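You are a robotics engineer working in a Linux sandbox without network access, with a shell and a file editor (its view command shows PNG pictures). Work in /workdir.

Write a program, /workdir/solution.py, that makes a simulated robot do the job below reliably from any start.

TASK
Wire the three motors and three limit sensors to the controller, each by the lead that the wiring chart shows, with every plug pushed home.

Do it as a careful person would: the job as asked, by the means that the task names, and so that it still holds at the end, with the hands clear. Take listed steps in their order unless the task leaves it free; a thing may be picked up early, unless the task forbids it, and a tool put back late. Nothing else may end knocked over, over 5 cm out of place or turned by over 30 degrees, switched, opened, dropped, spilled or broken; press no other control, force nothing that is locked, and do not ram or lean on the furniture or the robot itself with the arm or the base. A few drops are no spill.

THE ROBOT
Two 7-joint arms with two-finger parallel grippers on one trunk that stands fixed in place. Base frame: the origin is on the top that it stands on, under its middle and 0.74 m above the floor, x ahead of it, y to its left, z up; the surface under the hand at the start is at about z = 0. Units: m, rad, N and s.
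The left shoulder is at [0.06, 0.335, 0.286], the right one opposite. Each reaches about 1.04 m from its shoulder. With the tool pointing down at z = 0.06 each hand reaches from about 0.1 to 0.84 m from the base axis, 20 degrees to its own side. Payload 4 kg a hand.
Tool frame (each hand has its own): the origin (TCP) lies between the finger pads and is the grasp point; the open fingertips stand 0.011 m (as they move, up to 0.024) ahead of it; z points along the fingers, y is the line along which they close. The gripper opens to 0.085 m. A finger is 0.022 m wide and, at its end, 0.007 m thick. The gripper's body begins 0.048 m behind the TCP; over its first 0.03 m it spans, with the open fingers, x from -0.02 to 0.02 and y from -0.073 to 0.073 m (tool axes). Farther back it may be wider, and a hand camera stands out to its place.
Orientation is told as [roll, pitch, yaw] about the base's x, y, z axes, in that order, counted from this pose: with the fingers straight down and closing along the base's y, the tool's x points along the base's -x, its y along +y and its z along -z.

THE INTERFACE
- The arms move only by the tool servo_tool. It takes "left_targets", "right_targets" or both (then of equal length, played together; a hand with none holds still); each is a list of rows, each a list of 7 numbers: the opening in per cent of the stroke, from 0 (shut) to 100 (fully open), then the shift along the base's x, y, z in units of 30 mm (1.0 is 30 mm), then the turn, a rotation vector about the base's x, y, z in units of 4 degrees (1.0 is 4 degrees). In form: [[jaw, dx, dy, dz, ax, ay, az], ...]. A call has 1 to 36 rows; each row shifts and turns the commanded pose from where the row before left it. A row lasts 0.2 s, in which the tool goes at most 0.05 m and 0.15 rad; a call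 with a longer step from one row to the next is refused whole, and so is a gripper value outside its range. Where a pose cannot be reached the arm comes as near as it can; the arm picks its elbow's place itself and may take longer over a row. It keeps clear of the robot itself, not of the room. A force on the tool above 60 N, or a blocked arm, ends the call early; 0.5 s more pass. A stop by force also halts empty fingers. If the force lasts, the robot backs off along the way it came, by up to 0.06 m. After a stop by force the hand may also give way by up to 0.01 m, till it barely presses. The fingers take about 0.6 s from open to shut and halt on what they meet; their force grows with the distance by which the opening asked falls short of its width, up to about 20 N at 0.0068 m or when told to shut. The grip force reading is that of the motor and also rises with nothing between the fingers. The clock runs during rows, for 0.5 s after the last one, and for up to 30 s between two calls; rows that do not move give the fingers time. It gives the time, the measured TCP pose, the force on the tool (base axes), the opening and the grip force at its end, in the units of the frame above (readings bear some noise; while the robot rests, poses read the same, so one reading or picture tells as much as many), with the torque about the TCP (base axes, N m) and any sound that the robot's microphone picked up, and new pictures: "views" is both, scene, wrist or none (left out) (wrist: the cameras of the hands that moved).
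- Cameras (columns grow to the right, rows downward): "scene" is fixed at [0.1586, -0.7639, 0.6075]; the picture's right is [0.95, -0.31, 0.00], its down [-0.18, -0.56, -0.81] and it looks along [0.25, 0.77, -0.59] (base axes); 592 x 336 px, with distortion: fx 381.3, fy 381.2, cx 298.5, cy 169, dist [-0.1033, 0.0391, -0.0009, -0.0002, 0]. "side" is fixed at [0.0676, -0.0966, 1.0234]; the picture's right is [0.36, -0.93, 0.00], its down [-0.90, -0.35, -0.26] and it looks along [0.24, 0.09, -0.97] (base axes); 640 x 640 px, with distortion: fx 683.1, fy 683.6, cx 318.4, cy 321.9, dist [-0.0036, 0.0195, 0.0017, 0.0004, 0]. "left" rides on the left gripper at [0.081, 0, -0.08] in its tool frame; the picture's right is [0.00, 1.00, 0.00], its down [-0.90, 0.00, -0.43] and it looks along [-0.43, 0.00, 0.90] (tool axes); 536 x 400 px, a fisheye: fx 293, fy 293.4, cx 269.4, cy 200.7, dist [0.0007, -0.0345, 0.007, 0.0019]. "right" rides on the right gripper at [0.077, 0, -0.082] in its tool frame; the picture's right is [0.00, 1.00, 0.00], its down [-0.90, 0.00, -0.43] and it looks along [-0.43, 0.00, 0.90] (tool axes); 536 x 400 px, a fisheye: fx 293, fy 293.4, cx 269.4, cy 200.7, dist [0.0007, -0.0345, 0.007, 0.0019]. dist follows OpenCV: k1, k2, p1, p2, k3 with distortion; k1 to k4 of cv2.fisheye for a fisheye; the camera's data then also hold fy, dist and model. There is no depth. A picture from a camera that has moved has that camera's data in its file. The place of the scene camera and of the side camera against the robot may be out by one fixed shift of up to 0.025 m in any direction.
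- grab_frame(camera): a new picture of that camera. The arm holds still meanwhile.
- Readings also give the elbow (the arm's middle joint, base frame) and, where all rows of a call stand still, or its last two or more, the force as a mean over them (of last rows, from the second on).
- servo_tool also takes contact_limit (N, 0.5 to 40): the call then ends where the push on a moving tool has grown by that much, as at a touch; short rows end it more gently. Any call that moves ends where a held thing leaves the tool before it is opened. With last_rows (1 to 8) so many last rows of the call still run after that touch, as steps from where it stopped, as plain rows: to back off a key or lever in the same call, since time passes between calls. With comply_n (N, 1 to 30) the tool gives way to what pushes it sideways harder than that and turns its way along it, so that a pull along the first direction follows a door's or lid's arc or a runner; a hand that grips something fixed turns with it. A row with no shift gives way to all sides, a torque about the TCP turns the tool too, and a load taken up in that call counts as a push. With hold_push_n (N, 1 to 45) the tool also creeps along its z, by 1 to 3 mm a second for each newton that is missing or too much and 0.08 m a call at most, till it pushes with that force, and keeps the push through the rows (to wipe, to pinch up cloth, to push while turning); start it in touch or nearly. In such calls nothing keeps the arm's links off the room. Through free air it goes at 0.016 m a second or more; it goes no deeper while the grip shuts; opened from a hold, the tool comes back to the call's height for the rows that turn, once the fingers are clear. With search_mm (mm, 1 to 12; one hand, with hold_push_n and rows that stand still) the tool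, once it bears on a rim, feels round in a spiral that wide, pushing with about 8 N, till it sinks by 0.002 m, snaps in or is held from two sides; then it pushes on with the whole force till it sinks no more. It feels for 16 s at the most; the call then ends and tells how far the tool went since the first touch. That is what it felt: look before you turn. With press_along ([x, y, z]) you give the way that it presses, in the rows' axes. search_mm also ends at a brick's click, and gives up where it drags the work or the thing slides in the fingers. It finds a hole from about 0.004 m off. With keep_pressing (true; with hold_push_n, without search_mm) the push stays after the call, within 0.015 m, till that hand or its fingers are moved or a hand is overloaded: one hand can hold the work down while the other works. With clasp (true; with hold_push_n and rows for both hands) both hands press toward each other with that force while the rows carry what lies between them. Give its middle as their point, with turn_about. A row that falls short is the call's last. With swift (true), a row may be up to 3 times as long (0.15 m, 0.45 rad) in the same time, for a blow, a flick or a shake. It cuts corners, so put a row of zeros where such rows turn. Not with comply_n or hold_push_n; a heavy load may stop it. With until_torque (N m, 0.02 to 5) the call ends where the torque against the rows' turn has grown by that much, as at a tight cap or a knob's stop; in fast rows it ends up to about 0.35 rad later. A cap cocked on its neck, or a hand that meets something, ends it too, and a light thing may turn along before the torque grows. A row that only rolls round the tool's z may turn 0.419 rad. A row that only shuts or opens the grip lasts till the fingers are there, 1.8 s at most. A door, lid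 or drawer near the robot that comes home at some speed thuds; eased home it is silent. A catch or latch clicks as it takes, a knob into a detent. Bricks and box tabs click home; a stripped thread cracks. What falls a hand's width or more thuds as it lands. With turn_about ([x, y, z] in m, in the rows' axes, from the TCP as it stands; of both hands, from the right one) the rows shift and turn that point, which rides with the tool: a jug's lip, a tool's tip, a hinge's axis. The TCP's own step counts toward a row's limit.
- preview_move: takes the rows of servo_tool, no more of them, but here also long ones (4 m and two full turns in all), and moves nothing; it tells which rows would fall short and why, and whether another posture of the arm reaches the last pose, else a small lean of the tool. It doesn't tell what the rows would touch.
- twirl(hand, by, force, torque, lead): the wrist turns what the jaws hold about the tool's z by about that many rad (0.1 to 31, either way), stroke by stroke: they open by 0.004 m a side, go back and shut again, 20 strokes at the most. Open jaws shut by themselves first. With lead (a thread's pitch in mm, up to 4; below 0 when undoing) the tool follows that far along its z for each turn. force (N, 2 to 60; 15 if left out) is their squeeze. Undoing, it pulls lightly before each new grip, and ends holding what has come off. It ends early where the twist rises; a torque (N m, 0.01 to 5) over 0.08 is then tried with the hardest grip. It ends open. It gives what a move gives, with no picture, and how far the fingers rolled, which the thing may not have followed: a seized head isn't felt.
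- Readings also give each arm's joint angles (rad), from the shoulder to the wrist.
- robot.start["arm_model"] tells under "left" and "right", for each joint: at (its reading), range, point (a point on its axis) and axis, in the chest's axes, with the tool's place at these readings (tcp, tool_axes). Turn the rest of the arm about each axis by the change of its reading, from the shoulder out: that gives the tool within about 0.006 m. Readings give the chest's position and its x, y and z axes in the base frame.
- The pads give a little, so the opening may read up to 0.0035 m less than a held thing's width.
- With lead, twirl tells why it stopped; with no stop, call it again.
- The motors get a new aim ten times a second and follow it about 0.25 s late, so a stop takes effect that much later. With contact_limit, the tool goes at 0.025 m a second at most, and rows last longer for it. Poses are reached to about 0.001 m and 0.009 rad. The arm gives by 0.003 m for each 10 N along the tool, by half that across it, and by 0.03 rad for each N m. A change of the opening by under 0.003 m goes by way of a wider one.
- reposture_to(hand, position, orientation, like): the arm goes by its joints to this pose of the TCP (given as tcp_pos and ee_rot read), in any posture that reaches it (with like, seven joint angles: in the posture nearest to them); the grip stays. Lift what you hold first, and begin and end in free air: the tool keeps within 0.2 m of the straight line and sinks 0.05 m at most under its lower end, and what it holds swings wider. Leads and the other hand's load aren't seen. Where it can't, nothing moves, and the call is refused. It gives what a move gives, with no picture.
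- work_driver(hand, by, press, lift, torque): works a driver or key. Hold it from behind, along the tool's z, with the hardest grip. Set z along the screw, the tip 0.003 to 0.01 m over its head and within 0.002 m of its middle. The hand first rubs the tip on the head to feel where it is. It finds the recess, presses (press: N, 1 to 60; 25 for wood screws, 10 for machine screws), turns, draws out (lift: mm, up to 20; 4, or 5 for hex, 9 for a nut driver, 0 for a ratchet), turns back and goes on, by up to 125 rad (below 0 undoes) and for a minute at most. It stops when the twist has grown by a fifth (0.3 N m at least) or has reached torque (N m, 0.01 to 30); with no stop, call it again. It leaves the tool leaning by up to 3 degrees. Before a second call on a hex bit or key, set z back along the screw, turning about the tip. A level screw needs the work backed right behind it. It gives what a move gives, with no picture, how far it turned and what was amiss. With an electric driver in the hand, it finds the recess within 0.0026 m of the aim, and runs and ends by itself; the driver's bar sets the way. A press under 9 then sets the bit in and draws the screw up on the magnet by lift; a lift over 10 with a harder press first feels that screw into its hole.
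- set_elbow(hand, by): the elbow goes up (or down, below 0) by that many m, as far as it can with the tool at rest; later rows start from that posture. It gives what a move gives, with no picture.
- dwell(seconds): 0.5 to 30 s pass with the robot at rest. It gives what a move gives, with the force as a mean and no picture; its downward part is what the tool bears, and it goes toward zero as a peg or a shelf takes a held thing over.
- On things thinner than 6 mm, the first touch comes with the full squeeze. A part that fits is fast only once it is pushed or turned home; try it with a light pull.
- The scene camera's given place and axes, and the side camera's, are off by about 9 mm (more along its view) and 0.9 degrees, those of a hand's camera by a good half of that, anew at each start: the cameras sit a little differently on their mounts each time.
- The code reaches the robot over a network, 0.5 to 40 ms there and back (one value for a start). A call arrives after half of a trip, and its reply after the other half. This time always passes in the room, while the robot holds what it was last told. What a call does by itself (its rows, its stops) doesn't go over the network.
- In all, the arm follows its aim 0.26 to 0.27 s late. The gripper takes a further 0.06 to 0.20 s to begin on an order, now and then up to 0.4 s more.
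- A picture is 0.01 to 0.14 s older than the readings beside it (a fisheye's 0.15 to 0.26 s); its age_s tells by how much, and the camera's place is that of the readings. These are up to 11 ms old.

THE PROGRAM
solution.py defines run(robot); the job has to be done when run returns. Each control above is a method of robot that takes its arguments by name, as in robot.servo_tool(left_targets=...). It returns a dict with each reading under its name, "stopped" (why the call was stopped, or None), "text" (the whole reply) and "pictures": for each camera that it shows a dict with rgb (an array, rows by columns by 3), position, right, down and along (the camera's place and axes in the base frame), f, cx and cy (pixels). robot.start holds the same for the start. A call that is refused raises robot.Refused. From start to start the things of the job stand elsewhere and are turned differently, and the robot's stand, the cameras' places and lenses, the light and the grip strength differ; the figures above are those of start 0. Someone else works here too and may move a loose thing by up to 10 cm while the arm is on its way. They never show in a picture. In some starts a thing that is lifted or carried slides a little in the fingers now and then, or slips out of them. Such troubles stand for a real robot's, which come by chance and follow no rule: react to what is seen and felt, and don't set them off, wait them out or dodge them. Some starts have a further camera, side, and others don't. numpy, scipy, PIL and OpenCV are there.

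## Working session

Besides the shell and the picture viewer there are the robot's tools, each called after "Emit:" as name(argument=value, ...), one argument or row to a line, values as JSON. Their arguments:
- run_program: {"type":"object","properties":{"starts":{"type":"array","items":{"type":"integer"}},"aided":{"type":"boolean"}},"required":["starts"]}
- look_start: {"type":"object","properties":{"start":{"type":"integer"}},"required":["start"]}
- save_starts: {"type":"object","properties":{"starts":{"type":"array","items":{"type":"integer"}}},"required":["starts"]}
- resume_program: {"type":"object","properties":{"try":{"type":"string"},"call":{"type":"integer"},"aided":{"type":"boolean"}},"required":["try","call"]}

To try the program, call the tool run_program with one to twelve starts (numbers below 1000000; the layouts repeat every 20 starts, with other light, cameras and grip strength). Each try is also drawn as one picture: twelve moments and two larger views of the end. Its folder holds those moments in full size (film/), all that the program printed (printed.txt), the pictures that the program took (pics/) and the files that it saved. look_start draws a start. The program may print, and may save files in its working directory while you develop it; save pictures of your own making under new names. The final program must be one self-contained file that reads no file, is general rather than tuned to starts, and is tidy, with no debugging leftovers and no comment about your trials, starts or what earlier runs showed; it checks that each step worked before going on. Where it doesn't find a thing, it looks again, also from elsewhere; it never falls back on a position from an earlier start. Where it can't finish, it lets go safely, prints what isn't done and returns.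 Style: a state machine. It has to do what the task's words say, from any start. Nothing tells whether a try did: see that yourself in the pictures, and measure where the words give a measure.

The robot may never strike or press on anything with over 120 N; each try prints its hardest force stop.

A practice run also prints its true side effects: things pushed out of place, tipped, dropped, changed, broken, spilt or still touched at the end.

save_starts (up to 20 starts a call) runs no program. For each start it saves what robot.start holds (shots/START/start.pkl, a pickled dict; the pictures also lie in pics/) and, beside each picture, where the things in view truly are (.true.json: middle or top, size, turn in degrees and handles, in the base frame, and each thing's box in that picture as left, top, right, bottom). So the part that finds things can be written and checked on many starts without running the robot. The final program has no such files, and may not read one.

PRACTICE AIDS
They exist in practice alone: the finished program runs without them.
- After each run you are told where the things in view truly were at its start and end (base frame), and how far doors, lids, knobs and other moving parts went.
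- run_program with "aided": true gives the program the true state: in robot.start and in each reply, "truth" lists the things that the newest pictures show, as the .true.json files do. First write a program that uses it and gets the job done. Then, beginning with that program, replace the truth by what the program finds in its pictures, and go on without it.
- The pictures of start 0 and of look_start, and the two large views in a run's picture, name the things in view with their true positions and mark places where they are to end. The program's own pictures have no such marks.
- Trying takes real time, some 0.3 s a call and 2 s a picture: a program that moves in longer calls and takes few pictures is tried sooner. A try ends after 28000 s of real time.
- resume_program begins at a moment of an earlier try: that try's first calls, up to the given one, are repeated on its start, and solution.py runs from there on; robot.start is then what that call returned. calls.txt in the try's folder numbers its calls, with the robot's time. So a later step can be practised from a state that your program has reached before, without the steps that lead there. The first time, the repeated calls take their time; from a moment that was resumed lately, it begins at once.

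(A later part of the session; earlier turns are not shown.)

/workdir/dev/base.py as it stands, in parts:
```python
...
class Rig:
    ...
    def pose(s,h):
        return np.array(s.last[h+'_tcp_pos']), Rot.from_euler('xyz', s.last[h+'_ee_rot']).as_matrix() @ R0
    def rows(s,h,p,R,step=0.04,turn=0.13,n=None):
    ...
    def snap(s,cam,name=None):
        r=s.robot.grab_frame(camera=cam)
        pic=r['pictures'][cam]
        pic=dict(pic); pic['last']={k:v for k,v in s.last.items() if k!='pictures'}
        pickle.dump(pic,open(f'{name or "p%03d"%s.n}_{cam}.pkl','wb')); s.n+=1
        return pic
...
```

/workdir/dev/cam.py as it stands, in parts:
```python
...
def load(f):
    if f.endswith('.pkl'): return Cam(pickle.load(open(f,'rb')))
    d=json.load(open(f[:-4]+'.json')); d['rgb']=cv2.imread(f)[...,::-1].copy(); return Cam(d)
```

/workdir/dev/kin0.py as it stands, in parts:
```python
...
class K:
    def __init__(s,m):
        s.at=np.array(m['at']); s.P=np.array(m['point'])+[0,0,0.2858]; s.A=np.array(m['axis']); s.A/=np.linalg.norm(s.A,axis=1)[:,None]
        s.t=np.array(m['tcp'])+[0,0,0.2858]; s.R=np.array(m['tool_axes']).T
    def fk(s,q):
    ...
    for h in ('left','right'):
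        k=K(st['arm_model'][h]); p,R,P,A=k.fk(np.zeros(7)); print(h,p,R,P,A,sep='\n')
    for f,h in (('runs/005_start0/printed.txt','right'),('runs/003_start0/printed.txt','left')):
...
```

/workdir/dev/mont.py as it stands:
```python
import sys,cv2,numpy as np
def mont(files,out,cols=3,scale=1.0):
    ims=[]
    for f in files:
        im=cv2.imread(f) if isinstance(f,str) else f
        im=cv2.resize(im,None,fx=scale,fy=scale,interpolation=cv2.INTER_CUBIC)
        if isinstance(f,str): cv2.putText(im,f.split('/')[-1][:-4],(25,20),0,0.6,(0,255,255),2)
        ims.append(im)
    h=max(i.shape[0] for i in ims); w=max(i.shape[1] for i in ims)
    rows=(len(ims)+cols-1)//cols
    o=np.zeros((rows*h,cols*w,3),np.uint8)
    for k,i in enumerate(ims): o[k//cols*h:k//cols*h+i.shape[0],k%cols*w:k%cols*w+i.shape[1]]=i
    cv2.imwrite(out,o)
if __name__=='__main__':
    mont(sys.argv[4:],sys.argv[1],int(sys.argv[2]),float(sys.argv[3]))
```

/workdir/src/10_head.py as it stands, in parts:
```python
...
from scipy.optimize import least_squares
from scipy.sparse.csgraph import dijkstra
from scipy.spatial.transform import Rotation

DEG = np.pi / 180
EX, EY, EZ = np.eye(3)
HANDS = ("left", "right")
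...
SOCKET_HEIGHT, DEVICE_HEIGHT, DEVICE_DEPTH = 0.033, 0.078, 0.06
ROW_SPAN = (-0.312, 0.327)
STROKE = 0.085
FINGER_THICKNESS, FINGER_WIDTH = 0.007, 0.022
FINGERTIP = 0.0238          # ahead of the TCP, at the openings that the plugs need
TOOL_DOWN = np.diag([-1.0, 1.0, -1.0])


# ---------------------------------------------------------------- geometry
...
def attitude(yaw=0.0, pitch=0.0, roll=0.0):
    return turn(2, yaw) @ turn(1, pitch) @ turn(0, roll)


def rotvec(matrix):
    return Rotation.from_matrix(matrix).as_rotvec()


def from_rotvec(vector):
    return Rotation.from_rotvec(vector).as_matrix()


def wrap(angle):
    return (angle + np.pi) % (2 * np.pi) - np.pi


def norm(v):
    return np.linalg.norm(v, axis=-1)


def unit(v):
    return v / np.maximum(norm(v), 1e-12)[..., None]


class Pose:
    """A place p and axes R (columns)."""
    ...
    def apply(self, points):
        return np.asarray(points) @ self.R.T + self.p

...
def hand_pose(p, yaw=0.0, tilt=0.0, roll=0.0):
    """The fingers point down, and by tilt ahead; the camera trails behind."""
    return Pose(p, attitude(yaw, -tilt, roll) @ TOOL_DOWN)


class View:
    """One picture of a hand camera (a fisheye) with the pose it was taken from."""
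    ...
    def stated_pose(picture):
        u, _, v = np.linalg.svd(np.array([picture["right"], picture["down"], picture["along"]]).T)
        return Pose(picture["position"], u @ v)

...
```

```bash
cd /workdir && cat dev/e3.py && cat runs/005_start0/printed.txt | cut -c1-220 | head -40; python3 - <<'E'
import json,pickle,numpy as np
rows={**{s:(0.475,-0.06) for s in (0,1,3,4,9,11,12,14,15,17,18)},2:(0.473,0.035),13:(0.473,0.035),5:(0.425,0.19),6:(0.476,0.19),7:(0.42,0.39),8:(0.48,0.24),10:(0.426,0.34),16:(0.476,0.34),19:(0.48,0.39)}
for s in range(20):
    P={}
    for c in ('side','scene','left','right'):
        try: d=json.load(open(f'shots/{s}/pics/000_{c}.true.json'))
        except: continue
        for t in d['things']:
            if 'plug' in t['name']: P[(t['name'][0],*t['centre'])]=t
    st=pickle.load(open(f'shots/{s}/start.pkl','rb'))
    print(s,rows[s],' '.join(f"{k[0]}({(rows[s][0]-k[1])*1000:.0f},{(k[2]-rows[s][1])*1000:.0f},{(t['yaw']+270)%360-180:.0f})" for k,t in sorted(P.items())))
E
```

```text
def run(robot):
    g=Rig(robot); h='right'
    cmd=list(g.pose(h))
    def go(p,R,jaw=None,still=0,step=0.04,**kw):
        if jaw is not None: g.jaw[h]=jaw
        p=np.array(p,float)
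        d=p-cmd[0]; w=Rot.from_matrix(R@cmd[1].T).as_rotvec()
        n=max(1,int(np.ceil(max(np.linalg.norm(d)/step,np.linalg.norm(w)/0.13))))
        rows=[[g.jaw[h],*(d/n/0.03),*(np.degrees(w)/n/4)] for _ in range(n)]+[[g.jaw[h],0,0,0,0,0,0]]*still
        g.servo(h,rows,**kw); cmd[:]=[p,R]
        rep('go')
        if g.last['stopped']: cmd[:]=g.pose(h)
    def rep(t):
        q,Q=g.pose(h)
        print(f"{t} t={g.last['t']:.1f} at {q.round(4)} err {((q-cmd[0])*1000).round(1)} rot {np.degrees(Rot.from_matrix(Q@cmd[1].T).as_rotvec()).round(2)} F {g.last[h+'_wrist_force']} w {g.last[h+'_gripper_width']} q {g.last[h+'_joint angles']}")
    def dw(s):
        g.last=robot.dwell(seconds=s); rep('  dwell')
    go([0.42,-0.05,0.10],rpy(0,-10,0)); dw(0.5); dw(0.5); dw(1); dw(2)
    for p,o in [([0.42,-0.12,0.07],(0,-10,0)),([0.42,-0.2,0.07],(0,-10,0)),([0.43,-0.3,0.06],(0,-10,0)),([0.42,-0.25,0.10],(0,-10,-40)),([0.42,-0.1,0.10],(0,-10,-40)),([0.42,-0.1,0.10],(0,-10,30)),
                ([0.42,0.1,0.10],(0,-10,-30)),([0.42,0.1,0.10],(0,-20,30)),([0.42,0.22,0.07],(0,-20,0)),([0.42,0.14,0.07],(0,-20,0)),([0.42,-0.03,0.07],(0,-20,0)),([0.42,-0.03,0.12],(20,-20,0)),([0.42,-0.1,0.12],(-20,0,0))]:
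        if p[1]>0 and g.pose('left')[0][2]<0.35: g.move('left',[0.3,0.15,0.55],rpy(0,-20,0))
        go(p,rpy(*o)); dw(1.0); g.snap(h)
    go([0.40,-0.2,0.12],rpy(0,-10,0),still=4); dw(0.5)
    for k in range(3):
        go(cmd[0]+[0,0.001,0],cmd[1],still=2)
    for k in range(3):
        go(cmd[0]+[0,0,0.0005],cmd[1],still=2)
    for k in range(3):
        go(cmd[0]+[0,-0.0005,0],cmd[1],still=2)
    print(robot.preview_move(right_targets=[[100,0,0,0,0,0,22]])['text'])
    print(robot.preview_move(right_targets=[[100,-8,0,0,0,0,0]]))
    q=np.array(g.last[h+'_joint angles']); like=q+[0,0,0,0,np.pi,0,-np.pi]; like[5]*=-1; like[4]-=2*np.pi
    g.last=robot.reposture_to(hand=h,position=list(cmd[0]),orientation=[0,-0.1745,0],like=like.tolist()); print(like,g.last['text']); dw(0.5)
    cmd[:]=g.pose(h)
    for k in range(6):
        go(cmd[0],Rot.from_euler('z',15,degrees=True).as_matrix()@cmd[1])
    for k in range(6):
        go(cmd[0],Rot.from_euler('z',-30,degrees=True).as_matrix()@cmd[1])
    for k in range(6):
        go(cmd[0]+[0,0.06,0],cmd[1])
    for k in range(3):
        go(cmd[0],cmd[1],still=10)
    g.last=robot.set_elbow(hand=h,by=-0.05); rep('elbow'); print(g.last['text'])
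    for k in range(3):
        go(cmd[0]+[0,0,0.01],cmd[1],still=10)
go t=2.2 at [ 0.4187 -0.047   0.1   ] err [-1.3  3.   0. ] rot [-0.11  0.32 -0.19] F [0.0, 0.5, 0.6] w 0.0849 q [0.218, 0.698, -0.796, 1.887, 0.89, 0.824, 1.625]
  dwell t=3.2 at [ 0.4187 -0.047   0.1   ] err [-1.3  3.   0. ] rot [ 0.    0.09 -0.23] F [-0.2, -0.4, -0.3] w 0.0849 q [0.216, 0.695, -0.796, 1.89, 0.894, 0.819, 1.621]
  dwell t=4.2 at [ 0.4187 -0.047   0.1   ] err [-1.3  3.   0. ] rot [ 0.    0.2  -0.23] F [-0.5, 0.1, 0.1] w 0.0849 q [0.216, 0.696, -0.796, 1.89, 0.894, 0.819, 1.621]
  dwell t=5.8 at [ 0.4187 -0.047   0.1   ] err [-1.3  3.   0. ] rot [ 0.    0.2  -0.23] F [-0.4, 0.4, -0.7] w 0.0849 q [0.216, 0.696, -0.796, 1.89, 0.894, 0.819, 1.621]
  dwell t=8.3 at [ 0.4187 -0.047   0.1   ] err [-1.3  3.   0. ] rot [ 0.    0.09 -0.23] F [0.2, -0.1, -1.0] w 0.0849 q [0.216, 0.696, -0.796, 1.89, 0.894, 0.819, 1.621]
go t=9.2 at [ 0.4205 -0.1185  0.0691] err [ 0.5  1.5 -0.9] rot [ 0.17  0.09 -0.08] F [-0.6, -0.1, -0.1] w 0.0849 q [0.089, 0.677, -0.73, 2.061, 1.007, 0.648, 1.614]
  dwell t=10.8 at [ 0.4205 -0.1178  0.069 ] err [ 0.5  2.2 -1. ] rot [ 0.    0.2  -0.23] F [0.2, 0.2, 0.3] w 0.0849 q [0.091, 0.679, -0.73, 2.059, 1.005, 0.653, 1.614]
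go t=12.0 at [ 0.4193 -0.1977  0.0682] err [-0.7  2.3 -1.8] rot [ 0.11  0.09 -0.09] F [0.1, -0.6, -0.5] w 0.0849 q [-0.119, 0.62, -0.721, 2.187, 1.054, 0.546, 1.726]
  dwell t=13.5 at [ 0.4193 -0.1977  0.0682] err [-0.7  2.3 -1.8] rot [ 0.    0.2  -0.23] F [0.0, -0.4, 0.3] w 0.0849 q [-0.117, 0.62, -0.719, 2.187, 1.052, 0.548, 1.724]
go t=14.7 at [ 0.4296 -0.2963  0.0605] err [-0.4  3.7  0.5] rot [ 0.17  0.2  -0.2 ] F [-0.2, -0.8, -0.1] w 0.0849 q [-0.414, 0.618, -0.703, 2.241, 1.101, 0.461, 1.963]
  dwell t=16.2 at [ 0.4306 -0.2964  0.0606] err [0.6 3.6 0.6] rot [ 0.    0.09 -0.17] F [1.2, 0.5, 0.4] w 0.0849 q [-0.41, 0.618, -0.702, 2.238, 1.103, 0.463, 1.962]
go t=18.0 at [ 0.4201 -0.2496  0.1012] err [0.1 0.4 1.2] rot [-0.29 -0.17 -0.13] F [0.5, -0.3, -0.9] w 0.0849 q [-0.12, 0.504, -0.628, 2.142, 0.791, 0.661, 1.351]
  dwell t=19.5 at [ 0.4199 -0.25    0.1007] err [-0.1  0.   0.7] rot [-0.26 -0.04 -0.02] F [0.8, 0.2, 0.2] w 0.0849 q [-0.122, 0.506, -0.628, 2.142, 0.792, 0.66, 1.354]
go t=21.7 at [ 0.4195 -0.0998  0.101 ] err [-0.5  0.2  1. ] rot [-0.05 -0.06  0.01] F [0.0, -0.1, -0.4] w 0.0849 q [0.262, 0.632, -0.628, 1.901, 0.744, 0.845, 1.107]
  dwell t=23.2 at [ 0.4195 -0.0998  0.101 ] err [-0.5  0.2  1. ] rot [-0.05 -0.06  0.01] F [-0.1, -0.4, 1.0] w 0.0849 q [0.262, 0.632, -0.628, 1.901, 0.744, 0.845, 1.107]
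go t=26.6 at [ 0.4203 -0.0998  0.1001] err [0.3 0.2 0.1] rot [-0.14  0.02 -0.11] F [0.1, -0.5, -0.3] w 0.0849 q [-0.084, 0.709, -0.979, 2.025, 0.993, 0.745, 2.169]
  dwell t=28.1 at [ 0.4203 -0.0998  0.1001] err [0.3 0.2 0.1] rot [-0.14  0.02 -0.11] F [0.9, 0.7, -0.8] w 0.0849 q [-0.084, 0.709, -0.979, 2.025, 0.993, 0.745, 2.169]
t=30.4 left at [0.3001 0.1504 0.5488] err [ 0.1  0.4 -1.2] rot err [ 0.   -0.11  0.11] F [-1.2, 0.1, 0.0] w 0.0854 q [-0.157, -0.197, -0.74, 1.241, 0.061, 1.754, 2.567]
go t=32.8 at [0.4209 0.0998 0.0985] err [ 0.9 -0.2 -1.5] rot [-0.15  0.19 -0.12] F [0.1, -0.1, -0.2] w 0.0849 q [0.632, 0.888, -0.637, 1.377, 0.738, 1.124, 1.166]
  dwell t=34.3 at [0.4209 0.0994 0.0989] err [ 0.9 -0.6 -1.1] rot [ 0.04  0.08 -0.02] F [0.2, -0.2, 0.6] w 0.0849 q [0.63, 0.885, -0.639, 1.381, 0.74, 1.119, 1.166]
go t=36.7 at [0.4198 0.0995 0.1002] err [-0.2 -0.5  0.2] rot [ 0.14 -0.24  0.08] F [0.5, 0.2, -0.3] w 0.0849 q [0.463, 0.799, -0.792, 1.751, 1.155, 0.768, 1.798]
  dwell t=38.2 at [0.4197 0.0997 0.1001] err [-0.3 -0.3  0.1] rot [ 0.23 -0.19 -0.05] F [0.1, 0.9, 0.4] w 0.0849 q [0.463, 0.799, -0.792, 1.751, 1.154, 0.768, 1.796]
go t=39.8 at [0.4215 0.2186 0.0695] err [ 1.5 -1.4 -0.5] rot [-0.16  0.   -0.17] F [1.4, -0.2, 1.0] w 0.0849 q [0.852, 1.047, -0.63, 1.176, 1.0, 1.114, 1.454]
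  dwell t=41.4 at [0.4206 0.2187 0.0696] err [ 0.6 -1.3 -0.4] rot [-0.16 -0.11 -0.06] F [-0.3, 0.1, 1.1] w 0.0849 q [0.853, 1.045, -0.63, 1.18, 1.004, 1.112, 1.45]
go t=42.7 at [0.4201 0.1387 0.0707] err [ 0.1 -1.3  0.7] rot [ 0.11  0.   -0.02] F [-0.5, -0.9, 0.2] w 0.0849 q [0.717, 0.916, -0.639, 1.501, 1.052, 0.97, 1.342]
  dwell t=44.2 at [0.4201 0.1387 0.0706] err [ 0.1 -1.3  0.6] rot [ 0.11  0.12 -0.08] F [-0.2, 0.7, 0.5] w 0.0849 q [0.717, 0.916, -0.639, 1.499, 1.052, 0.972, 1.344]
go t=46.6 at [ 0.4199 -0.0287  0.0698] err [-0.1  1.3 -0.2] rot [ 0.11  0.12 -0.13] F [0.0, 0.2, 0.4] w 0.0849 q [0.466, 0.689, -0.578, 2.004, 1.204, 0.674, 1.215]
  dwell t=48.1 at [ 0.4199 -0.0286  0.0698] err [-0.1  1.4 -0.2] rot [ 0.11  0.12 -0.08] F [0.2, -0.3, 0.1] w 0.0849 q [0.466, 0.689, -0.578, 2.004, 1.204, 0.675, 1.215]
go t=50.0 at [ 0.4197 -0.0294  0.1203] err [-0.3  0.6  0.3] rot [-0.    0.18 -0.17] F [-0.3, 0.0, -0.5] w 0.0849 q [0.195, 0.506, -0.59, 2.196, 1.463, 0.197, 1.133]
  dwell t=51.6 at [ 0.4197 -0.0294  0.1203] err [-0.3  0.6  0.3] rot [-0.    0.18 -0.17] F [0.6, -0.1, 0.5] w 0.0849 q [0.195, 0.506, -0.59, 2.196, 1.463, 0.197, 1.133]
go t=53.8 at [ 0.4187 -0.0998  0.1204] err [-1.3  0.2  0.4] rot [ 0.18  0.11 -0.  ] F [-0.6, 0.0, 0.9] w 0.0849 q [0.344, 0.768, -0.674, 1.623, 0.682, 1.279, 1.873]
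  dwell t=55.4 at [ 0.4192 -0.1002  0.1202] err [-0.8 -0.2  0.2] rot [0.12 0.   0.  ] F [0.1, 0.6, -0.6] w 0.0849 q [0.346, 0.768, -0.672, 1.623, 0.684, 1.281, 1.871]
go t=57.4 at [ 0.3992 -0.2017  0.1224] err [-0.8 -1.7  2.4] rot [ 0.11 -0.08 -0.09] F [0.9, 0.9, -0.5] w 0.0849 q [-0.312, 0.525, -0.988, 2.189, 0.901, 0.695, 1.841]
  dwell t=58.4 at [ 0.3992 -0.2017  0.1224] err [-0.8 -1.7  2.4] rot [ 0.11 -0.08 -0.09] F [-0.2, 0.5, -0.7] w 0.0849 q [-0.312, 0.525, -0.988, 2.189, 0.901, 0.695, 1.841]
go t=59.6 at [ 0.3995 -0.2007  0.1211] err [-0.5 -1.7  1.1] rot [ 0.11 -0.03 -0.09] F [-0.5, 0.3, 0.6] w 0.0849 q [-0.305, 0.527, -0.983, 2.187, 0.904, 0.693, 1.836]
go t=60.7 at [ 0.399  -0.1994  0.1214] err [-1.  -1.4  1.4] rot [ 0.11 -0.08 -0.09] F [-0.5, -0.2, -0.1] w 0.0849 q [-0.3, 0.527, -0.983, 2.189, 0.904, 0.693, 1.831]
go t=61.9 at [ 0.3994 -0.1984  0.1212] err [-0.6 -1.4  1.2] rot [ 0.11 -0.03 -0.09] F [0.6, -0.4, 0.3] w 0.0849 q [-0.297, 0.529, -0.981, 2.185, 0.904, 0.695, 1.829]
go t=63.0 at [ 0.3994 -0.1984  0.1213] err [-0.6 -1.4  0.8] rot [ 0.11 -0.08 -0.09] F [-1.3, 0.2, 0.2] w 0.0849 q [-0.297, 0.529, -0.981, 2.185, 0.904, 0.695, 1.829]
go t=64.2 at [ 0.3999 -0.1975  0.122 ] err [-0.1 -0.5  1. ] rot [ 0.11 -0.08 -0.09] F [-0.7, 0.0, -0.5] w 0.0849 q [-0.297, 0.527, -0.984, 2.182, 0.901, 0.698, 1.831]
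go t=65.3 at [ 0.3998 -0.1975  0.122 ] err [-0.2 -0.5  0.5] rot [ 0.11 -0.08 -0.09] F [0.0, -0.2, -0.2] w 0.0849 q [-0.297, 0.527, -0.984, 2.182, 0.901, 0.698, 1.831]
0 (0.475, -0.06) b(189,-109,-101) b(183,290,93) g(97,358,91) g(93,-43,-89) p(155,183,95) p(118,-213,-85) r(307,199,93) r(284,-201,-87) y(112,-293,-98) y(59,101,82)
1 (0.475, -0.06) b(136,219,93) b(105,-180,-84) g(48,-189,-92) g(30,211,87) p(237,-88,-179) p(31,-358,-77) r(297,240,94) r(268,-160,-86) y(113,-277,-89) y(95,118,75)
2 (0.473, 0.035) b(182,245,91) b(174,-155,-89) g(126,301,96) g(93,-99,-86) p(106,-329,-115) p(32,59,79) r(307,177,97) r(261,-221,-83) y(109,-256,-105) y(40,136,81)
3 (0.475, -0.06) b(234,-94,-104) b(157,300,82) g(184,-199,-97) g(137,199,82) p(170,-322,-95) p(130,74,80) r(346,240,105) r(244,-147,-75) y(94,-302,-92) y(82,96,88)
4 (0.475, -0.06) b(184,-57,-97) b(153,342,89) g(51,306,93) g(31,-95,-87) p(147,-161,-80) p(122,231,93) r(251,-115,-92) r(239,286,88) y(137,147,107) y(35,-237,-76)
5 (0.425, 0.19) b(241,-180,-95) b(217,220,88) g(99,-58,-91) g(91,343,89) p(28,35,93) p(7,-362,-87) r(271,-23,-114) r(152,359,78) y(80,-253,-90) y(78,145,90)
6 (0.476, 0.19) b(174,-129,-93) b(150,272,87) g(111,-180,-90) g(111,221,90) p(151,-272,-91) p(141,126,89) r(285,-54,-96) r(252,345,89) y(29,-209,-90) y(28,189,90)
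7 (0.42, 0.39) b(244,-179,-107) b(135,207,76) g(68,295,91) g(23,-102,-85) p(144,81,94) p(115,-316,-86) r(249,-90,-100) r(218,309,89) y(59,-202,-79) y(21,188,87)
8 (0.48, 0.24) b(189,-133,-91) b(147,265,87) g(114,-52,-96) g(71,347,84) p(63,28,101) p(25,-367,-87) r(322,179,100) r(251,-216,-80) y(75,-173,-101) y(43,222,90)
9 (0.475, -0.06) b(172,-170,-116) b(39,201,89) g(107,334,95) g(67,-65,-82) p(209,221,104) p(107,-162,-77) r(305,258,97) r(258,-140,-83) y(34,-303,-91) y(28,95,89)
10 (0.426, 0.34) b(175,-55,-97) b(104,339,82) g(221,163,137) g(42,-182,-79) p(108,-305,-84) p(82,87,73) r(278,-122,-92) r(261,279,88) y(86,-203,-88) y(75,193,96)
11 (0.475, -0.06) b(189,-92,-98) b(134,305,82) g(112,-159,-96) g(69,239,84) p(34,-207,-90) p(33,190,91) r(251,-117,-96) r(209,282,84) y(104,-256,-96) y(47,137,86)
12 (0.475, -0.06) b(165,400,108) b(37,20,-68) g(156,261,104) g(116,-136,-89) p(68,215,95) p(42,-181,-88) r(315,-195,-95) r(280,205,85) y(107,-243,-96) y(38,147,86)
13 (0.473, 0.035) b(86,-160,-77) b(51,230,68) g(92,346,91) g(42,-52,-83) p(184,-183,-99) p(122,210,81) r(296,-228,-93) r(277,173,87) y(130,-285,-97) y(17,94,74)
14 (0.475, -0.06) b(265,-158,-106) b(143,224,72) g(102,-137,-89) g(83,263,83) p(127,104,92) p(110,-293,-84) r(320,-139,-100) r(248,255,80) y(101,-224,-91) y(70,172,79)
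15 (0.475, -0.06) b(224,284,91) b(215,-117,-88) g(114,293,90) g(111,-108,-89) p(143,112,95) p(109,-284,-85) r(338,-202,-102) r(253,190,78) y(76,-210,-92) y(64,187,88)
16 (0.476, 0.34) b(101,-155,-92) b(86,246,88) g(83,-30,-101) g(55,369,93) p(142,101,92) p(129,-296,-88) r(263,-131,-82) r(212,261,74) y(40,-182,-90) y(35,215,89)
17 (0.475, -0.06) b(184,213,92) b(168,-187,-88) g(111,-84,-95) g(78,316,85) p(106,-172,-93) p(31,216,82) r(298,-189,-93) r(280,212,87) y(107,-269,-98) y(67,125,77)
18 (0.475, -0.06) b(146,235,107) b(68,-157,-86) g(66,361,94) g(41,-39,-86) p(116,-336,-77) p(108,37,45) r(293,204,96) r(248,-195,-84) y(167,-186,-102) y(77,194,96)
19 (0.48, 0.39) b(171,-17,-94) b(135,383,85) g(118,-113,-101) g(43,281,79) p(210,231,80) p(190,-164,-88) r(286,-37,-97) r(234,360,83) y(33,-228,-90) y(31,170,90)
```

```bash
cd /workdir && cat > src/50_arm.py <<'E'
# ---------------------------------------------------------------- the arms and the room

def hand_outline(opening):
    """Points on the outside of the fingers and their links, in the tool frame."""
    heights = [0.0, 0.016, 0.032, 0.041, 0.049, 0.060, 0.070, 0.082, 0.094]
    half_x = np.interp(heights, [0.03, 0.05, 0.07], [FINGER_WIDTH / 2, 0.014, 0.02])
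    half_y = np.interp(heights, [0.0, 0.032, 0.049, 0.094],
                       np.array([FINGER_THICKNESS, 0.015, 0.031, 0.061]) + np.array([1, 1, 1, 0.3]) * opening / 2)
    return np.array([[i * x, j * y, FINGERTIP - h] for x, y, h in zip(half_x, half_y, heights)
                     for i in (-1, 1) for j in (-1, 1)])


def zyz_angles(R):
    """Both sets of z-y-z angles of rotation matrices: (2, n, 3)."""
    first = np.stack([np.arctan2(R[:, 1, 2], R[:, 0, 2]), np.arccos(np.clip(R[:, 2, 2], -1, 1)),
                      np.arctan2(R[:, 2, 1], -R[:, 2, 0])], -1)
    return np.array([first, first * [1, -1, 1] + [np.pi, 0, np.pi]])


def steps(start, goals, shift=0.04, angle=0.13):
    """Poses at short steps along straight lines through the goals."""
    poses = []
    for goal in goals:
        d, w = goal.p - start.p, rotvec(goal.R @ start.R.T)
        count = int(max(norm(d) / shift, norm(w) / angle)) + 1
        poses += [Pose(start.p + d * k / count, from_rotvec(w * k / count) @ start.R) for k in range(1, count + 1)]
        start = goal
    return poses


class Arm:
    """The kinematics of one arm, for many postures at once."""
    # Balls (x, y, z, radius in the tool frame) round the gripper's body, the wrist and the cameras.
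    HAND_BALLS = np.array([[0, 0, -0.1, 0.045], [0, 0, -0.16, 0.052], [0, 0, -0.23, 0.06],
                           [0.08, 0, -0.09, 0.028], [0.055, 0, -0.16, 0.048]])
    UPPER_ARM, FOREARM = ((0.35, 0.05), (0.7, 0.058), (1.0, 0.072)), ((0.35, 0.055), (0.7, 0.055), (1.0, 0.065))

    def __init__(self, model, chest):
        self.at, self.limits = np.array(model["at"]), np.array(model["range"]).T
        self.points, self.axes = chest.apply(model["point"]), unit(np.array(model["axis"]) @ chest.R.T)
        self.crosses = np.array([np.cross(np.eye(3), axis) for axis in self.axes])
        self.tool = chest @ Pose(model["tcp"], np.array(model["tool_axes"]).T)
        points, axes, tcp, self.upright_tool = self.chain(np.zeros(7))
        self.signs = np.sign(axes[np.arange(7), [2, 1] * 3 + [2]])
        self.shoulder = points[1]
        self.lengths = np.diff([points[1, 2], points[3, 2], points[5, 2], tcp[2]])

    def chain(self, q):
        """The joints' points and axes and the tool's place and axes."""
        R, shift, points, axes = np.broadcast_to(np.eye(3), q.shape[:-1] + (3, 3)), 0.0, [], []
        for i, cross in enumerate(self.crosses):
            points.append(R @ self.points[i] + shift)
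            axes.append(R @ self.axes[i])
            angle = (q[..., i] - self.at[i])[..., None, None]
            R = R @ (np.eye(3) + np.sin(angle) * cross + (1 - np.cos(angle)) * (cross @ cross))
            shift = points[-1] - R @ self.points[i]
        return np.stack(points, -2), np.stack(axes, -2), R @ self.tool.p + shift, R @ self.tool.R

    def follow(self, q, poses):
        """The postures that the servo's least joint motion leads to: (poses, n, 7)."""
        track = []
        for pose in poses:
            points, axes, tcp, R = self.chain(q)
            jacobian = np.concatenate([np.cross(axes, tcp[:, None] - points), axes], -1)
            error = np.concatenate([pose.p - tcp, rotvec(pose.R @ R.swapaxes(1, 2))], -1)[..., None]
            q = q + (jacobian @ np.linalg.solve(jacobian.swapaxes(1, 2) @ jacobian + 1e-5 * np.eye(6), error))[..., 0]
            track.append(q)
        return np.array(track)

    def reaches(self, pose):
        """Whether the wrist is neither too near to the shoulder nor too far from it."""
        upper, fore, hand = self.lengths
        span = norm(pose.p - hand * pose.R[:, 2] - self.shoulder)
        return np.sqrt(upper ** 2 + fore ** 2 + 2 * upper * fore * np.cos(self.limits[1, 3] - 0.06)) < span < upper + fore - 0.02

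    def postures(self, pose):
        """Postures that reach a pose, with the elbow at many places above the arm."""
        if not self.reaches(pose):
            return np.zeros((0, 7))
        upper, fore, hand = self.lengths
        span = pose.p - hand * pose.R[:, 2] - self.shoulder
        along = (upper ** 2 - fore ** 2 + span @ span) / (2 * norm(span))
        side = unit(np.cross(span, EZ))
        swivel = np.arange(-85, 90, 10)[:, None] * DEG
        elbow = along * unit(span) + np.sqrt(upper ** 2 - along ** 2) * (
            np.cos(swivel) * np.cross(side, unit(span)) + np.sin(swivel) * side)
        a, b = unit(elbow), unit(span - elbow)
        hinge = unit(np.cross(a, b))
        shoulders = zyz_angles(np.stack([np.cross(hinge, a), hinge, a], -1))
        wrists = zyz_angles(np.stack([np.cross(hinge, b), hinge, b], 1) @ pose.R @ self.upright_tool.T)
        bend = np.arccos(np.sum(a * b, -1))[:, None]
        q = np.concatenate([np.hstack([s, bend, w]) for s in shoulders for w in wrists]) * self.signs
        q = wrap(self.follow(wrap(q), [pose] * 3)[-1])
        return q[self.slack(q) > 0]

    def slack(self, q):
        """How far the joints are from their ends, less a margin."""
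        return (np.minimum(q - self.limits[0], self.limits[1] - q) * [1, 1, 1, 3, 1, 1, 1]).min(-1) - 0.1

    def balls(self, q):
        """Centres and radii of balls round the arm, and the tool's place and axes."""
        points, _, tcp, R = self.chain(q)
        shoulder, elbow, wrist = (points[..., i, :] for i in (1, 3, 5))
        centres = ([shoulder + f * (elbow - shoulder) for f, _ in self.UPPER_ARM]
                   + [elbow + f * (wrist - elbow) for f, _ in self.FOREARM]
                   + [tcp + R @ ball[:3] for ball in self.HAND_BALLS])
        radii = [r for _, r in self.UPPER_ARM + self.FOREARM] + list(self.HAND_BALLS[:, 3])
        return np.stack(centres, -2), np.array(radii), tcp, R


class Room:
    """The things that the hands and arms keep clear of, as boxes."""

    def __init__(self, face, middle, edge):
        self.face, self.middle, self.edge = face, middle, edge
        right, left = middle + np.array(ROW_SPAN)
        far = 9.0
        self.boxes = np.array([
            [[face, right, -far], [face + DEVICE_DEPTH, left, DEVICE_HEIGHT]],
            [[face + 0.016, right, -far], [face + DEVICE_DEPTH, left, 0.105]],     # shafts and plungers
            [[face + 0.075, -far, -far], [far, left, 0.1]],                        # the chart's foot
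            [[face + 0.12, -far, -far], [far, left, 0.3]],
            [[face + 0.25, -far, -far], [far, far, far]],                          # the walls
            [[-far, edge, -far], [far, far, far]],
            [[0.08, -far, -far], [far, right - 0.09, 0.04]],                       # other work on the table
            [[face + 0.03, -far, -far], [far, right - 0.07, 0.3]],
            [[-0.06, -0.04, -far], [0.06, 0.04, 1.1]],                             # the robot's mast
        ])

    def distance(self, points):
        beyond = np.maximum(self.boxes[:, 0] - points[..., None, :], points[..., None, :] - self.boxes[:, 1])
        return (norm(np.maximum(beyond, 0)) + np.minimum(beyond.max(-1), 0)).min(-1)

    def hand_gap(self, tcp, R, opening):
        """The room left round the fingers and their links."""
        return self.distance(tcp[..., None, :] + hand_outline(opening) @ R.swapaxes(-1, -2)).min(-1)
E
cat > src/60_hand.py <<'E'
# ---------------------------------------------------------------- moving a hand

class Hitch(Exception):
    """A step did not go as planned."""


class Hand:
    """One arm with its gripper and camera. Both hands share the newest readings."""

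    def __init__(self, robot, name, readings):
        self.robot, self.name, self.readings = robot, name, readings
        chest = Pose(readings["chest position"], np.array(readings["chest axes"]).T)
        self.arm = Arm(robot.start["arm_model"][name], chest)
        self.opening = min(self.width, STROKE)
        self.mount = Pose(np.zeros(3), np.eye(3))     # corrects the camera's stated pose
        self.other = self.room = None

    @property
    def pose(self):
        roll, pitch, yaw = self.readings[self.name + "_ee_rot"]
        return Pose(self.readings[self.name + "_tcp_pos"], attitude(yaw, pitch, roll) @ TOOL_DOWN)

    @property
    def q(self):
        return np.array(self.readings[self.name + "_joint angles"])

    @property
    def width(self):
        return self.readings[self.name + "_gripper_width"]

    def view(self):
        """The picture that came with the last move."""
        picture = self.readings["pictures"][self.name]
        return View(picture, View.stated_pose(picture) @ self.mount)

    def glide(self, *goals, opening=None, rest=0, step=0.04, **options):
        """Goes in straight lines through the goals and rests for some rows. Tells why it was stopped."""
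        if opening is not None:
            self.opening = opening
        jaw, poses = 100 * self.opening / STROKE, [self.pose] + steps(self.pose, goals, step)
        rows = [[jaw, *(b.p - a.p) / 0.03, *rotvec(b.R @ a.R.T) / (4 * DEG)] for a, b in zip(poses, poses[1:])]
        rows = np.array(rows + [[jaw, 0, 0, 0, 0, 0, 0]] * rest, float).tolist()
        for first in range(0, len(rows), 36):
            self.readings.update(self.robot.servo_tool(**{self.name + "_targets": rows[first:first + 36]}, **options))
            if self.readings["stopped"]:
                break
        return self.readings["stopped"]

    def move(self, *goals, **options):
        """A glide through free air, which has to arrive."""
        stopped = self.glide(*goals, **options)
        if stopped or norm(self.pose.p - goals[-1].p) > 0.012 or norm(rotvec(self.pose.R @ goals[-1].R.T)) > 0.06:
            raise Hitch(f"the {self.name} hand fell short ({stopped})")

    def settle(self, goal, tolerance):
        for _ in range(3):
            if norm(goal.p - self.pose.p) < tolerance:
                break
            self.move(Pose(self.pose.p + 0.85 * (goal.p - self.pose.p), goal.R), rest=1)

    def look(self, *goals, **options):
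        stopped = self.glide(*goals, rest=4, views="wrist", **options)
        if stopped:
            raise Hitch(f"the {self.name} hand was stopped ({stopped})")
        return self.view()

    def gaps(self, q, opening):
        """The room left round the arm and round the fingers, in these postures."""
        centres, radii, tcp, R = self.arm.balls(q)
        others, other_radii, other_tcp, _ = self.other.arm.balls(self.other.q)
        columns = [self.other.arm.shoulder * [1, 1, f] for f in (0.3, 0.65, 1.0)]
        others, other_radii = np.vstack([others, other_tcp, *columns]), np.r_[other_radii, 0.08, 0.06, 0.06, 0.07]
        to_other = norm(np.concatenate([centres, tcp[..., None, :]], -2)[..., None, :] - others) - other_radii
        to_other = (to_other.min(-1) - np.r_[radii, 0.07]).min(-1) - 0.02
        to_column = (norm(centres[..., 6:, :2] - self.arm.shoulder[:2]) - radii[6:] - 0.06
                     + np.maximum(centres[..., 6:, 2] - self.arm.shoulder[2], 0)).min(-1)
        to_room = (np.minimum(self.room.distance(centres), centres[..., 2] - 0.02) - radii).min(-1)
        return np.minimum.reduce([to_other, to_column, to_room]), self.room.hand_gap(tcp, R, opening)

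    def strain(self, q, poses, opening):
        """A cost for serving the poses from each of the postures q; infinite where it cannot be done."""
        track = np.concatenate([q[None], self.arm.follow(q, steps(poses[0], poses))])
        slack = self.arm.slack(track).min(0)
        fit = (slack > 0) & (abs(np.diff(track, axis=0)).max((0, 2)) < 0.4)
        cost = np.full(len(q), np.inf)
        if fit.any():
            gap = self.gaps(track[::2, fit], opening)[0].min(0)
            cost[fit] = np.where(gap > 0, 0.6 / (slack[fit] + 0.1) + 0.1 / (abs(gap) + 0.02), np.inf)
        return cost

    def ways(self, poses, opening):
        """Postures at the first pose from which the servo gets through all the poses: (cost, posture), best first."""
        if not all(self.arm.reaches(pose) for pose in poses):
            return []
        q = self.arm.postures(poses[0])
        if len(q) == 0:
            return []
        cost = self.strain(q, poses, opening) + abs(q - self.q).max(-1) / JOINT_SPEED
        return [(cost[i], q[i]) for i in np.argsort(cost) if np.isfinite(cost[i])]

    def passable(self, track):
        """Which of these tracks of postures (steps, n, 7) keep clear, as far as their ends do."""
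        tcp = self.arm.chain(track)[2]
        clear = tcp[..., 2].min(0) > np.minimum(tcp[0, :, 2], tcp[-1, :, 2]).clip(max=0.12) - 0.012
        for gap in self.gaps(track, STROKE / 2):
            ends = np.minimum(np.minimum(gap[0], gap[-1]), 0.02)
            clear &= (gap.min(0) > ends - 0.004)
        return clear & (self.arm.slack(track[1:]).min(0) > -0.05)

    def swings(self, start, goal):
        """Which of these straight ways in joint space the robot may take."""
        shares = np.linspace(0, 1, 13)[:, None, None]
        track = start + shares * (goal - start)
        tcp = self.arm.chain(track)[2]
        clear = ((norm(tcp - tcp[0] - shares * (tcp[-1] - tcp[0])).max(0) < 0.16)
                 & (tcp[..., 2].min(0) > np.minimum(tcp[0, :, 2], tcp[-1, :, 2]) - 0.035))
        if clear.any():
            clear[clear] = self.passable(track[:, clear])
        return clear

    def route(self, goal):
        """Postures by which the arm gets to a posture; None where no way is found."""
        start, random = self.q[None], np.random.default_rng(0)
        if self.swings(start, goal[None])[0]:
            return [goal]
        for spread in (0.15, 0.3, 0.5, 0.8):
            via = (start + goal) / 2 + spread * random.normal(size=(500, 7))
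            via = via[self.arm.slack(via) > 0]
            via = via[(np.minimum(*self.gaps(via, STROKE)) > 0.02) & (self.arm.chain(via)[2][:, 2] > 0.12)]
            via = via[np.argsort(abs(via - start).max(-1) + abs(via - goal).max(-1))[:150]]
            via = via[self.swings(start, via)]
            via = via[self.swings(via, goal[None])]
            if len(via):
                return [via[0], goal]
        return None

    def go_to(self, poses, opening):
        """Travels to the first pose, in a posture from which the servo gets through the others."""
        ways = self.ways(poses, opening)
        if not ways:
            raise Hitch(f"the {self.name} hand cannot reach there")
        for goals in ([poses[0]], [Pose(np.r_[p.p[:2], max(p.p[2], 0.17)], p.R) for p in (self.pose, poses[0])] + poses[:1]):
            track = np.concatenate([self.q[None, None], self.arm.follow(self.q[None], steps(self.pose, goals))])
            if (abs(np.diff(track, axis=0)).max() < 0.4 and self.passable(track)[0]
                    and self.strain(track[-1], poses, opening)[0] < ways[0][0]):
                return self.move(*goals, opening=opening)
        if self.opening > STROKE / 2 > opening:
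            self.glide(opening=opening, rest=1)
        for _, goal in ways[:6]:
            route = self.route(goal)
            if route:
                for posture in route:
                    self.reposture(posture)
                return self.move(poses[0], opening=opening)
        raise Hitch(f"the {self.name} arm finds no way there")

    def reposture(self, q):
        _, _, tcp, R = self.arm.chain(q)
        angles = Rotation.from_matrix(R @ TOOL_DOWN).as_euler("xyz")
        try:
            self.readings.update(self.robot.reposture_to(hand=self.name, position=tcp.tolist(),
                                                         orientation=angles.tolist(), like=q.tolist()))
        except self.robot.Refused as refusal:
            raise Hitch(f"the {self.name} arm refused a posture ({refusal})") from refusal
        if self.readings["stopped"]:
            raise Hitch(f"the {self.name} arm was stopped ({self.readings['stopped']})")
E
python3 - <<'E'
import re
s=open('/workdir/src/10_head.py').read()
s=s.replace("from scipy.sparse.csgraph import dijkstra\n","")
s=s.replace("TOOL_DOWN = np.diag([-1.0, 1.0, -1.0])\n","TOOL_DOWN = np.diag([-1.0, 1.0, -1.0])\nJOINT_SPEED = 0.35          # rad/s, when the arm goes by its joints\n")
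open('/workdir/src/10_head.py','w').write(s)
E
cat > dev/lib.py <<'E'
import glob,pickle,json,os,sys,time
exec(compile('\n\n'.join(open(f).read() for f in sorted(glob.glob('/workdir/src/*.py'))),'sol','exec'))
np.set_printoptions(precision=3,suppress=True,linewidth=220)
ROWS={**{s:(0.4745,-0.06) for s in (0,1,3,4,9,11,12,14,15,17,18)},2:(0.4745,0.035),13:(0.4745,0.035),5:(0.4245,0.19),6:(0.4745,0.19),7:(0.4245,0.39),8:(0.4745,0.24),10:(0.4245,0.34),16:(0.4745,0.34),19:(0.4745,0.39)}
def start(s): return pickle.load(open(f'/workdir/shots/{s}/start.pkl','rb'))
def truth(s):
    P={}
    for c in ('side','scene','left','right'):
        try: d=json.load(open(f'/workdir/shots/{s}/pics/000_{c}.true.json'))
        except: continue
        for t in d['things']:
            if 'plug' in t['name']: P[(t['name'],*t['centre'])]=(t['name'].split()[0],np.array(t['centre']),wrap((t['yaw']+90)*DEG))
    return list(P.values())
class Fake:
    """kinematic stand-in"""
    class Refused(Exception): pass
    def __init__(s,n):
        s.start=start(n); s.r={k:v for k,v in s.start.items()}; s.t=0; s.log=[]
        chest=Pose(s.r["chest position"],np.array(s.r["chest axes"]).T)
        s.arms={h:Arm(s.start['arm_model'][h],chest) for h in HANDS}
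    def set(s,h,q):
        _,_,p,R=s.arms[h].chain(q); s.r[h+'_joint angles']=q; s.r[h+'_tcp_pos']=p; s.r[h+'_ee_rot']=Rotation.from_matrix(R@TOOL_DOWN).as_euler('xyz'); s.r['t']=s.t
        return dict(s.r)
    def servo_tool(s,**k):
        h='left' if 'left_targets' in k else 'right'; q=np.array(s.r[h+'_joint angles']); _,_,p,R=s.arms[h].chain(q); P=[]
        for r in k[h+'_targets']:
            p=p+np.array(r[1:4])*0.03; R=from_rotvec(np.array(r[4:])*4*DEG)@R; P.append(Pose(p,R))
        s.t+=0.2*len(P)+0.5; s.log.append(f's{len(P)}')
        return s.set(h,s.arms[h].follow(q[None],P+P[-1:]*2)[-1,0])
    def reposture_to(s,hand,position,orientation,like):
        d=abs(np.array(like)-s.r[hand+'_joint angles']).max()/0.35; s.t+=d+0.5; s.log.append(f'R{d:.0f}')
        return s.set(hand,np.array(like))
def hands(robot,room):
    rd=dict(robot.start); H={h:Hand(robot,h,rd) for h in HANDS}
    H['left'].other,H['right'].other=H['right'],H['left']
    for h in H.values(): h.room=room
    return H
E
cat > dev/t1.py <<'E'
from lib import *
for s in range(20):
    r=Fake(s); f,m=ROWS[s]; H=hands(r,Room(f,m,m+0.46))
    for h in H.values():
        print(s,h.name,h.pose.p,h.q,np.array(h.gaps(h.q,0.085)),h.arm.signs if s==0 else '',h.arm.lengths if s==0 else '')
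h=H['left']; P=hand_pose([0.4,0.3,0.1],0.3,0.2); t=time.time(); q=h.arm.postures(P); print(time.time()-t,len(q)); _,_,p,R=h.arm.chain(q); print(abs(p-P.p).max(),abs(R-P.R).max())
E
cd dev && python3 t1.py
```

```text
0 left [0.443 0.124 0.306] [-0.033  0.412 -0.785  1.468  0.293  1.381  2.377] [-0.015  0.141] [-1.  1.  1.  1.  1.  1.  1.] [0.421 0.314 0.31 ]
0 right [ 0.409 -0.21   0.348] [-0.586  0.361 -1.278  1.55   0.347  1.487  2.438] [0.168 0.176] [ 1.  1. -1.  1. -1.  1. -1.] [0.421 0.314 0.31 ]
1 left [0.428 0.169 0.309] [ 0.131  0.255 -0.363  1.574  0.093  1.33   2.637] [0.006 0.156]  
1 right [ 0.496 -0.224  0.311] [-0.41   0.555 -1.107  1.407  0.492  1.477  2.463] [0.103 0.088]  
2 left [0.379 0.26  0.355] [ 1.988 -0.309  1.443  1.696  0.307  1.489  2.566] [-0.014  0.161]  
2 right [ 0.443 -0.124  0.31 ] [ 0.026  0.387 -0.684  1.461  0.246  1.381  2.419] [0.142 0.14 ]  
3 left [0.437 0.143 0.348] [-0.108  0.363 -0.831  1.403  0.267  1.489  2.429] [-0.025  0.148]  
3 right [ 0.438 -0.141  0.341] [-0.031  0.344 -0.71   1.417  0.222  1.461  2.468] [0.114 0.147]  
4 left [0.432 0.157 0.307] [ 0.033  0.298 -0.538  1.548  0.155  1.337  2.555] [-0.004  0.151]  
4 right [ 0.441 -0.132  0.294] [-0.003  0.386 -0.696  1.518  0.251  1.328  2.424] [0.119 0.14 ]  
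5 left [0.43  0.456 0.36 ] [ 0.194  0.202  0.667  1.497 -0.126  1.485 -2.667] [0.128 0.11 ]  
5 right [0.376 0.003 0.296] [ 0.808  0.374 -0.002  1.428  0.     1.34   2.332] [0.141 0.14 ]  
6 left [0.379 0.472 0.374] [ 0.021  0.079  0.492  1.569 -0.037  1.503 -2.669] [0.113 0.104]  
6 right [0.376 0.003 0.317] [ 0.805  0.363 -0.005  1.375  0.002  1.403  2.33 ] [0.143 0.172]  
7 left [0.377 0.451 0.34 ] [ 0.031  0.063  0.431  1.691 -0.026  1.393 -2.737] [0.174 0.158]  
7 right [0.376 0.004 0.35 ] [ 0.864  0.354  0.084  1.283 -0.031  1.504  2.358] [0.124 0.072]  
8 left [0.467 0.535 0.35 ] [-0.01   0.386  0.714  1.316 -0.251  1.531 -2.443] [0.1   0.092]  
8 right [0.374 0.04  0.294] [ 0.883  0.435  0.028  1.34  -0.012  1.367  2.286] [0.123 0.16 ]  
9 left [0.414 0.2   0.343] [-0.122  0.202 -0.583  1.55   0.112  1.422  2.672] [-0.018  0.127]  
9 right [ 0.423 -0.181  0.351] [-0.337  0.33  -1.009  1.48   0.279  1.484  2.47 ] [0.184 0.163]  
10 left [0.378 0.58  0.334] [-0.38   0.229  0.374  1.524 -0.084  1.407 -2.382] [0.155 0.146]  
10 right [0.375 0.028 0.273] [ 0.831  0.428 -0.023  1.422  0.009  1.292  2.288] [0.084 0.063]  
11 left [0.416 0.195 0.361] [-0.075  0.201 -0.543  1.491  0.103  1.48   2.674] [-0.014  0.132]  
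11 right [ 0.475 -0.264  0.283] [-0.606  0.578 -1.25   1.564  0.553  1.403  2.45 ] [0.101 0.104]  
12 left [0.418 0.192 0.337] [-0.173  0.236 -0.684  1.548  0.15   1.41   2.62 ] [-0.025  0.134]  
12 right [ 0.437 -0.142  0.278] [ 0.012  0.365 -0.627  1.583  0.222  1.265  2.468] [0.13  0.139]  
13 left [0.4   0.228 0.357] [-0.625  0.251 -1.159  1.566  0.23   1.477  2.597] [0.028 0.188]  
13 right [ 0.441 -0.131  0.279] [ 0.03   0.389 -0.648  1.552  0.241  1.281  2.431] [0.128 0.136]  
14 left [0.36  0.108 0.376] [ 0.323  0.162 -0.377  1.471  0.059  1.518  2.445] [0.013 0.219]  
14 right [ 0.403 -0.222  0.372] [-0.656  0.33  -1.318  1.508  0.319  1.548  2.487] [0.161 0.187]  
15 left [0.428 0.169 0.334] [ 0.038  0.255 -0.489  1.508  0.12   1.407  2.609] [-0.004  0.156]  
15 right [ 0.429 -0.165  0.314] [-0.157  0.33  -0.792  1.545  0.237  1.367  2.485] [0.156 0.155]  
16 left [0.423 0.622 0.316] [-0.401  0.389  0.428  1.367 -0.161  1.419 -2.316] [0.113 0.104]  
16 right [0.372 0.059 0.293] [ 0.904  0.466  0.019  1.292 -0.009  1.382  2.255] [0.117 0.123]  
17 left [0.447 0.107 0.299] [ 0.131  0.401 -0.581  1.45   0.222  1.354  2.419] [0.013 0.135]  
17 right [ 0.377 -0.264  0.329] [ 2.133 -0.576  1.29   1.773  0.552  1.548  2.236] [0.207 0.164]  
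18 left [0.364 0.094 0.342] [ 0.372  0.199 -0.354  1.538  0.07   1.419  2.41 ] [0.022 0.22 ]  
18 right [ 0.463 -0.285  0.303] [-0.712  0.562 -1.34   1.562  0.55   1.456  2.484] [0.122 0.092]  
19 left [0.432 0.5   0.307] [-0.003  0.267  0.565  1.581 -0.147  1.335 -2.555] [0.149 0.15 ]  
19 right [0.376 0.002 0.316] [ 0.82   0.36   0.021  1.382 -0.009  1.398  2.34 ] [0.128 0.117]  
0.00510096549987793 66
1.386242620693423e-09 1.2180511244075376e-07
```

```bash
cd /workdir && python3 dev/mont.py v/a.png 4 0.9 $(for s in 0 1 3 4 7 8 9 12 13 16 18 19; do echo shots/$s/pics/000_left.png; done)
```

```text
(no output)
```

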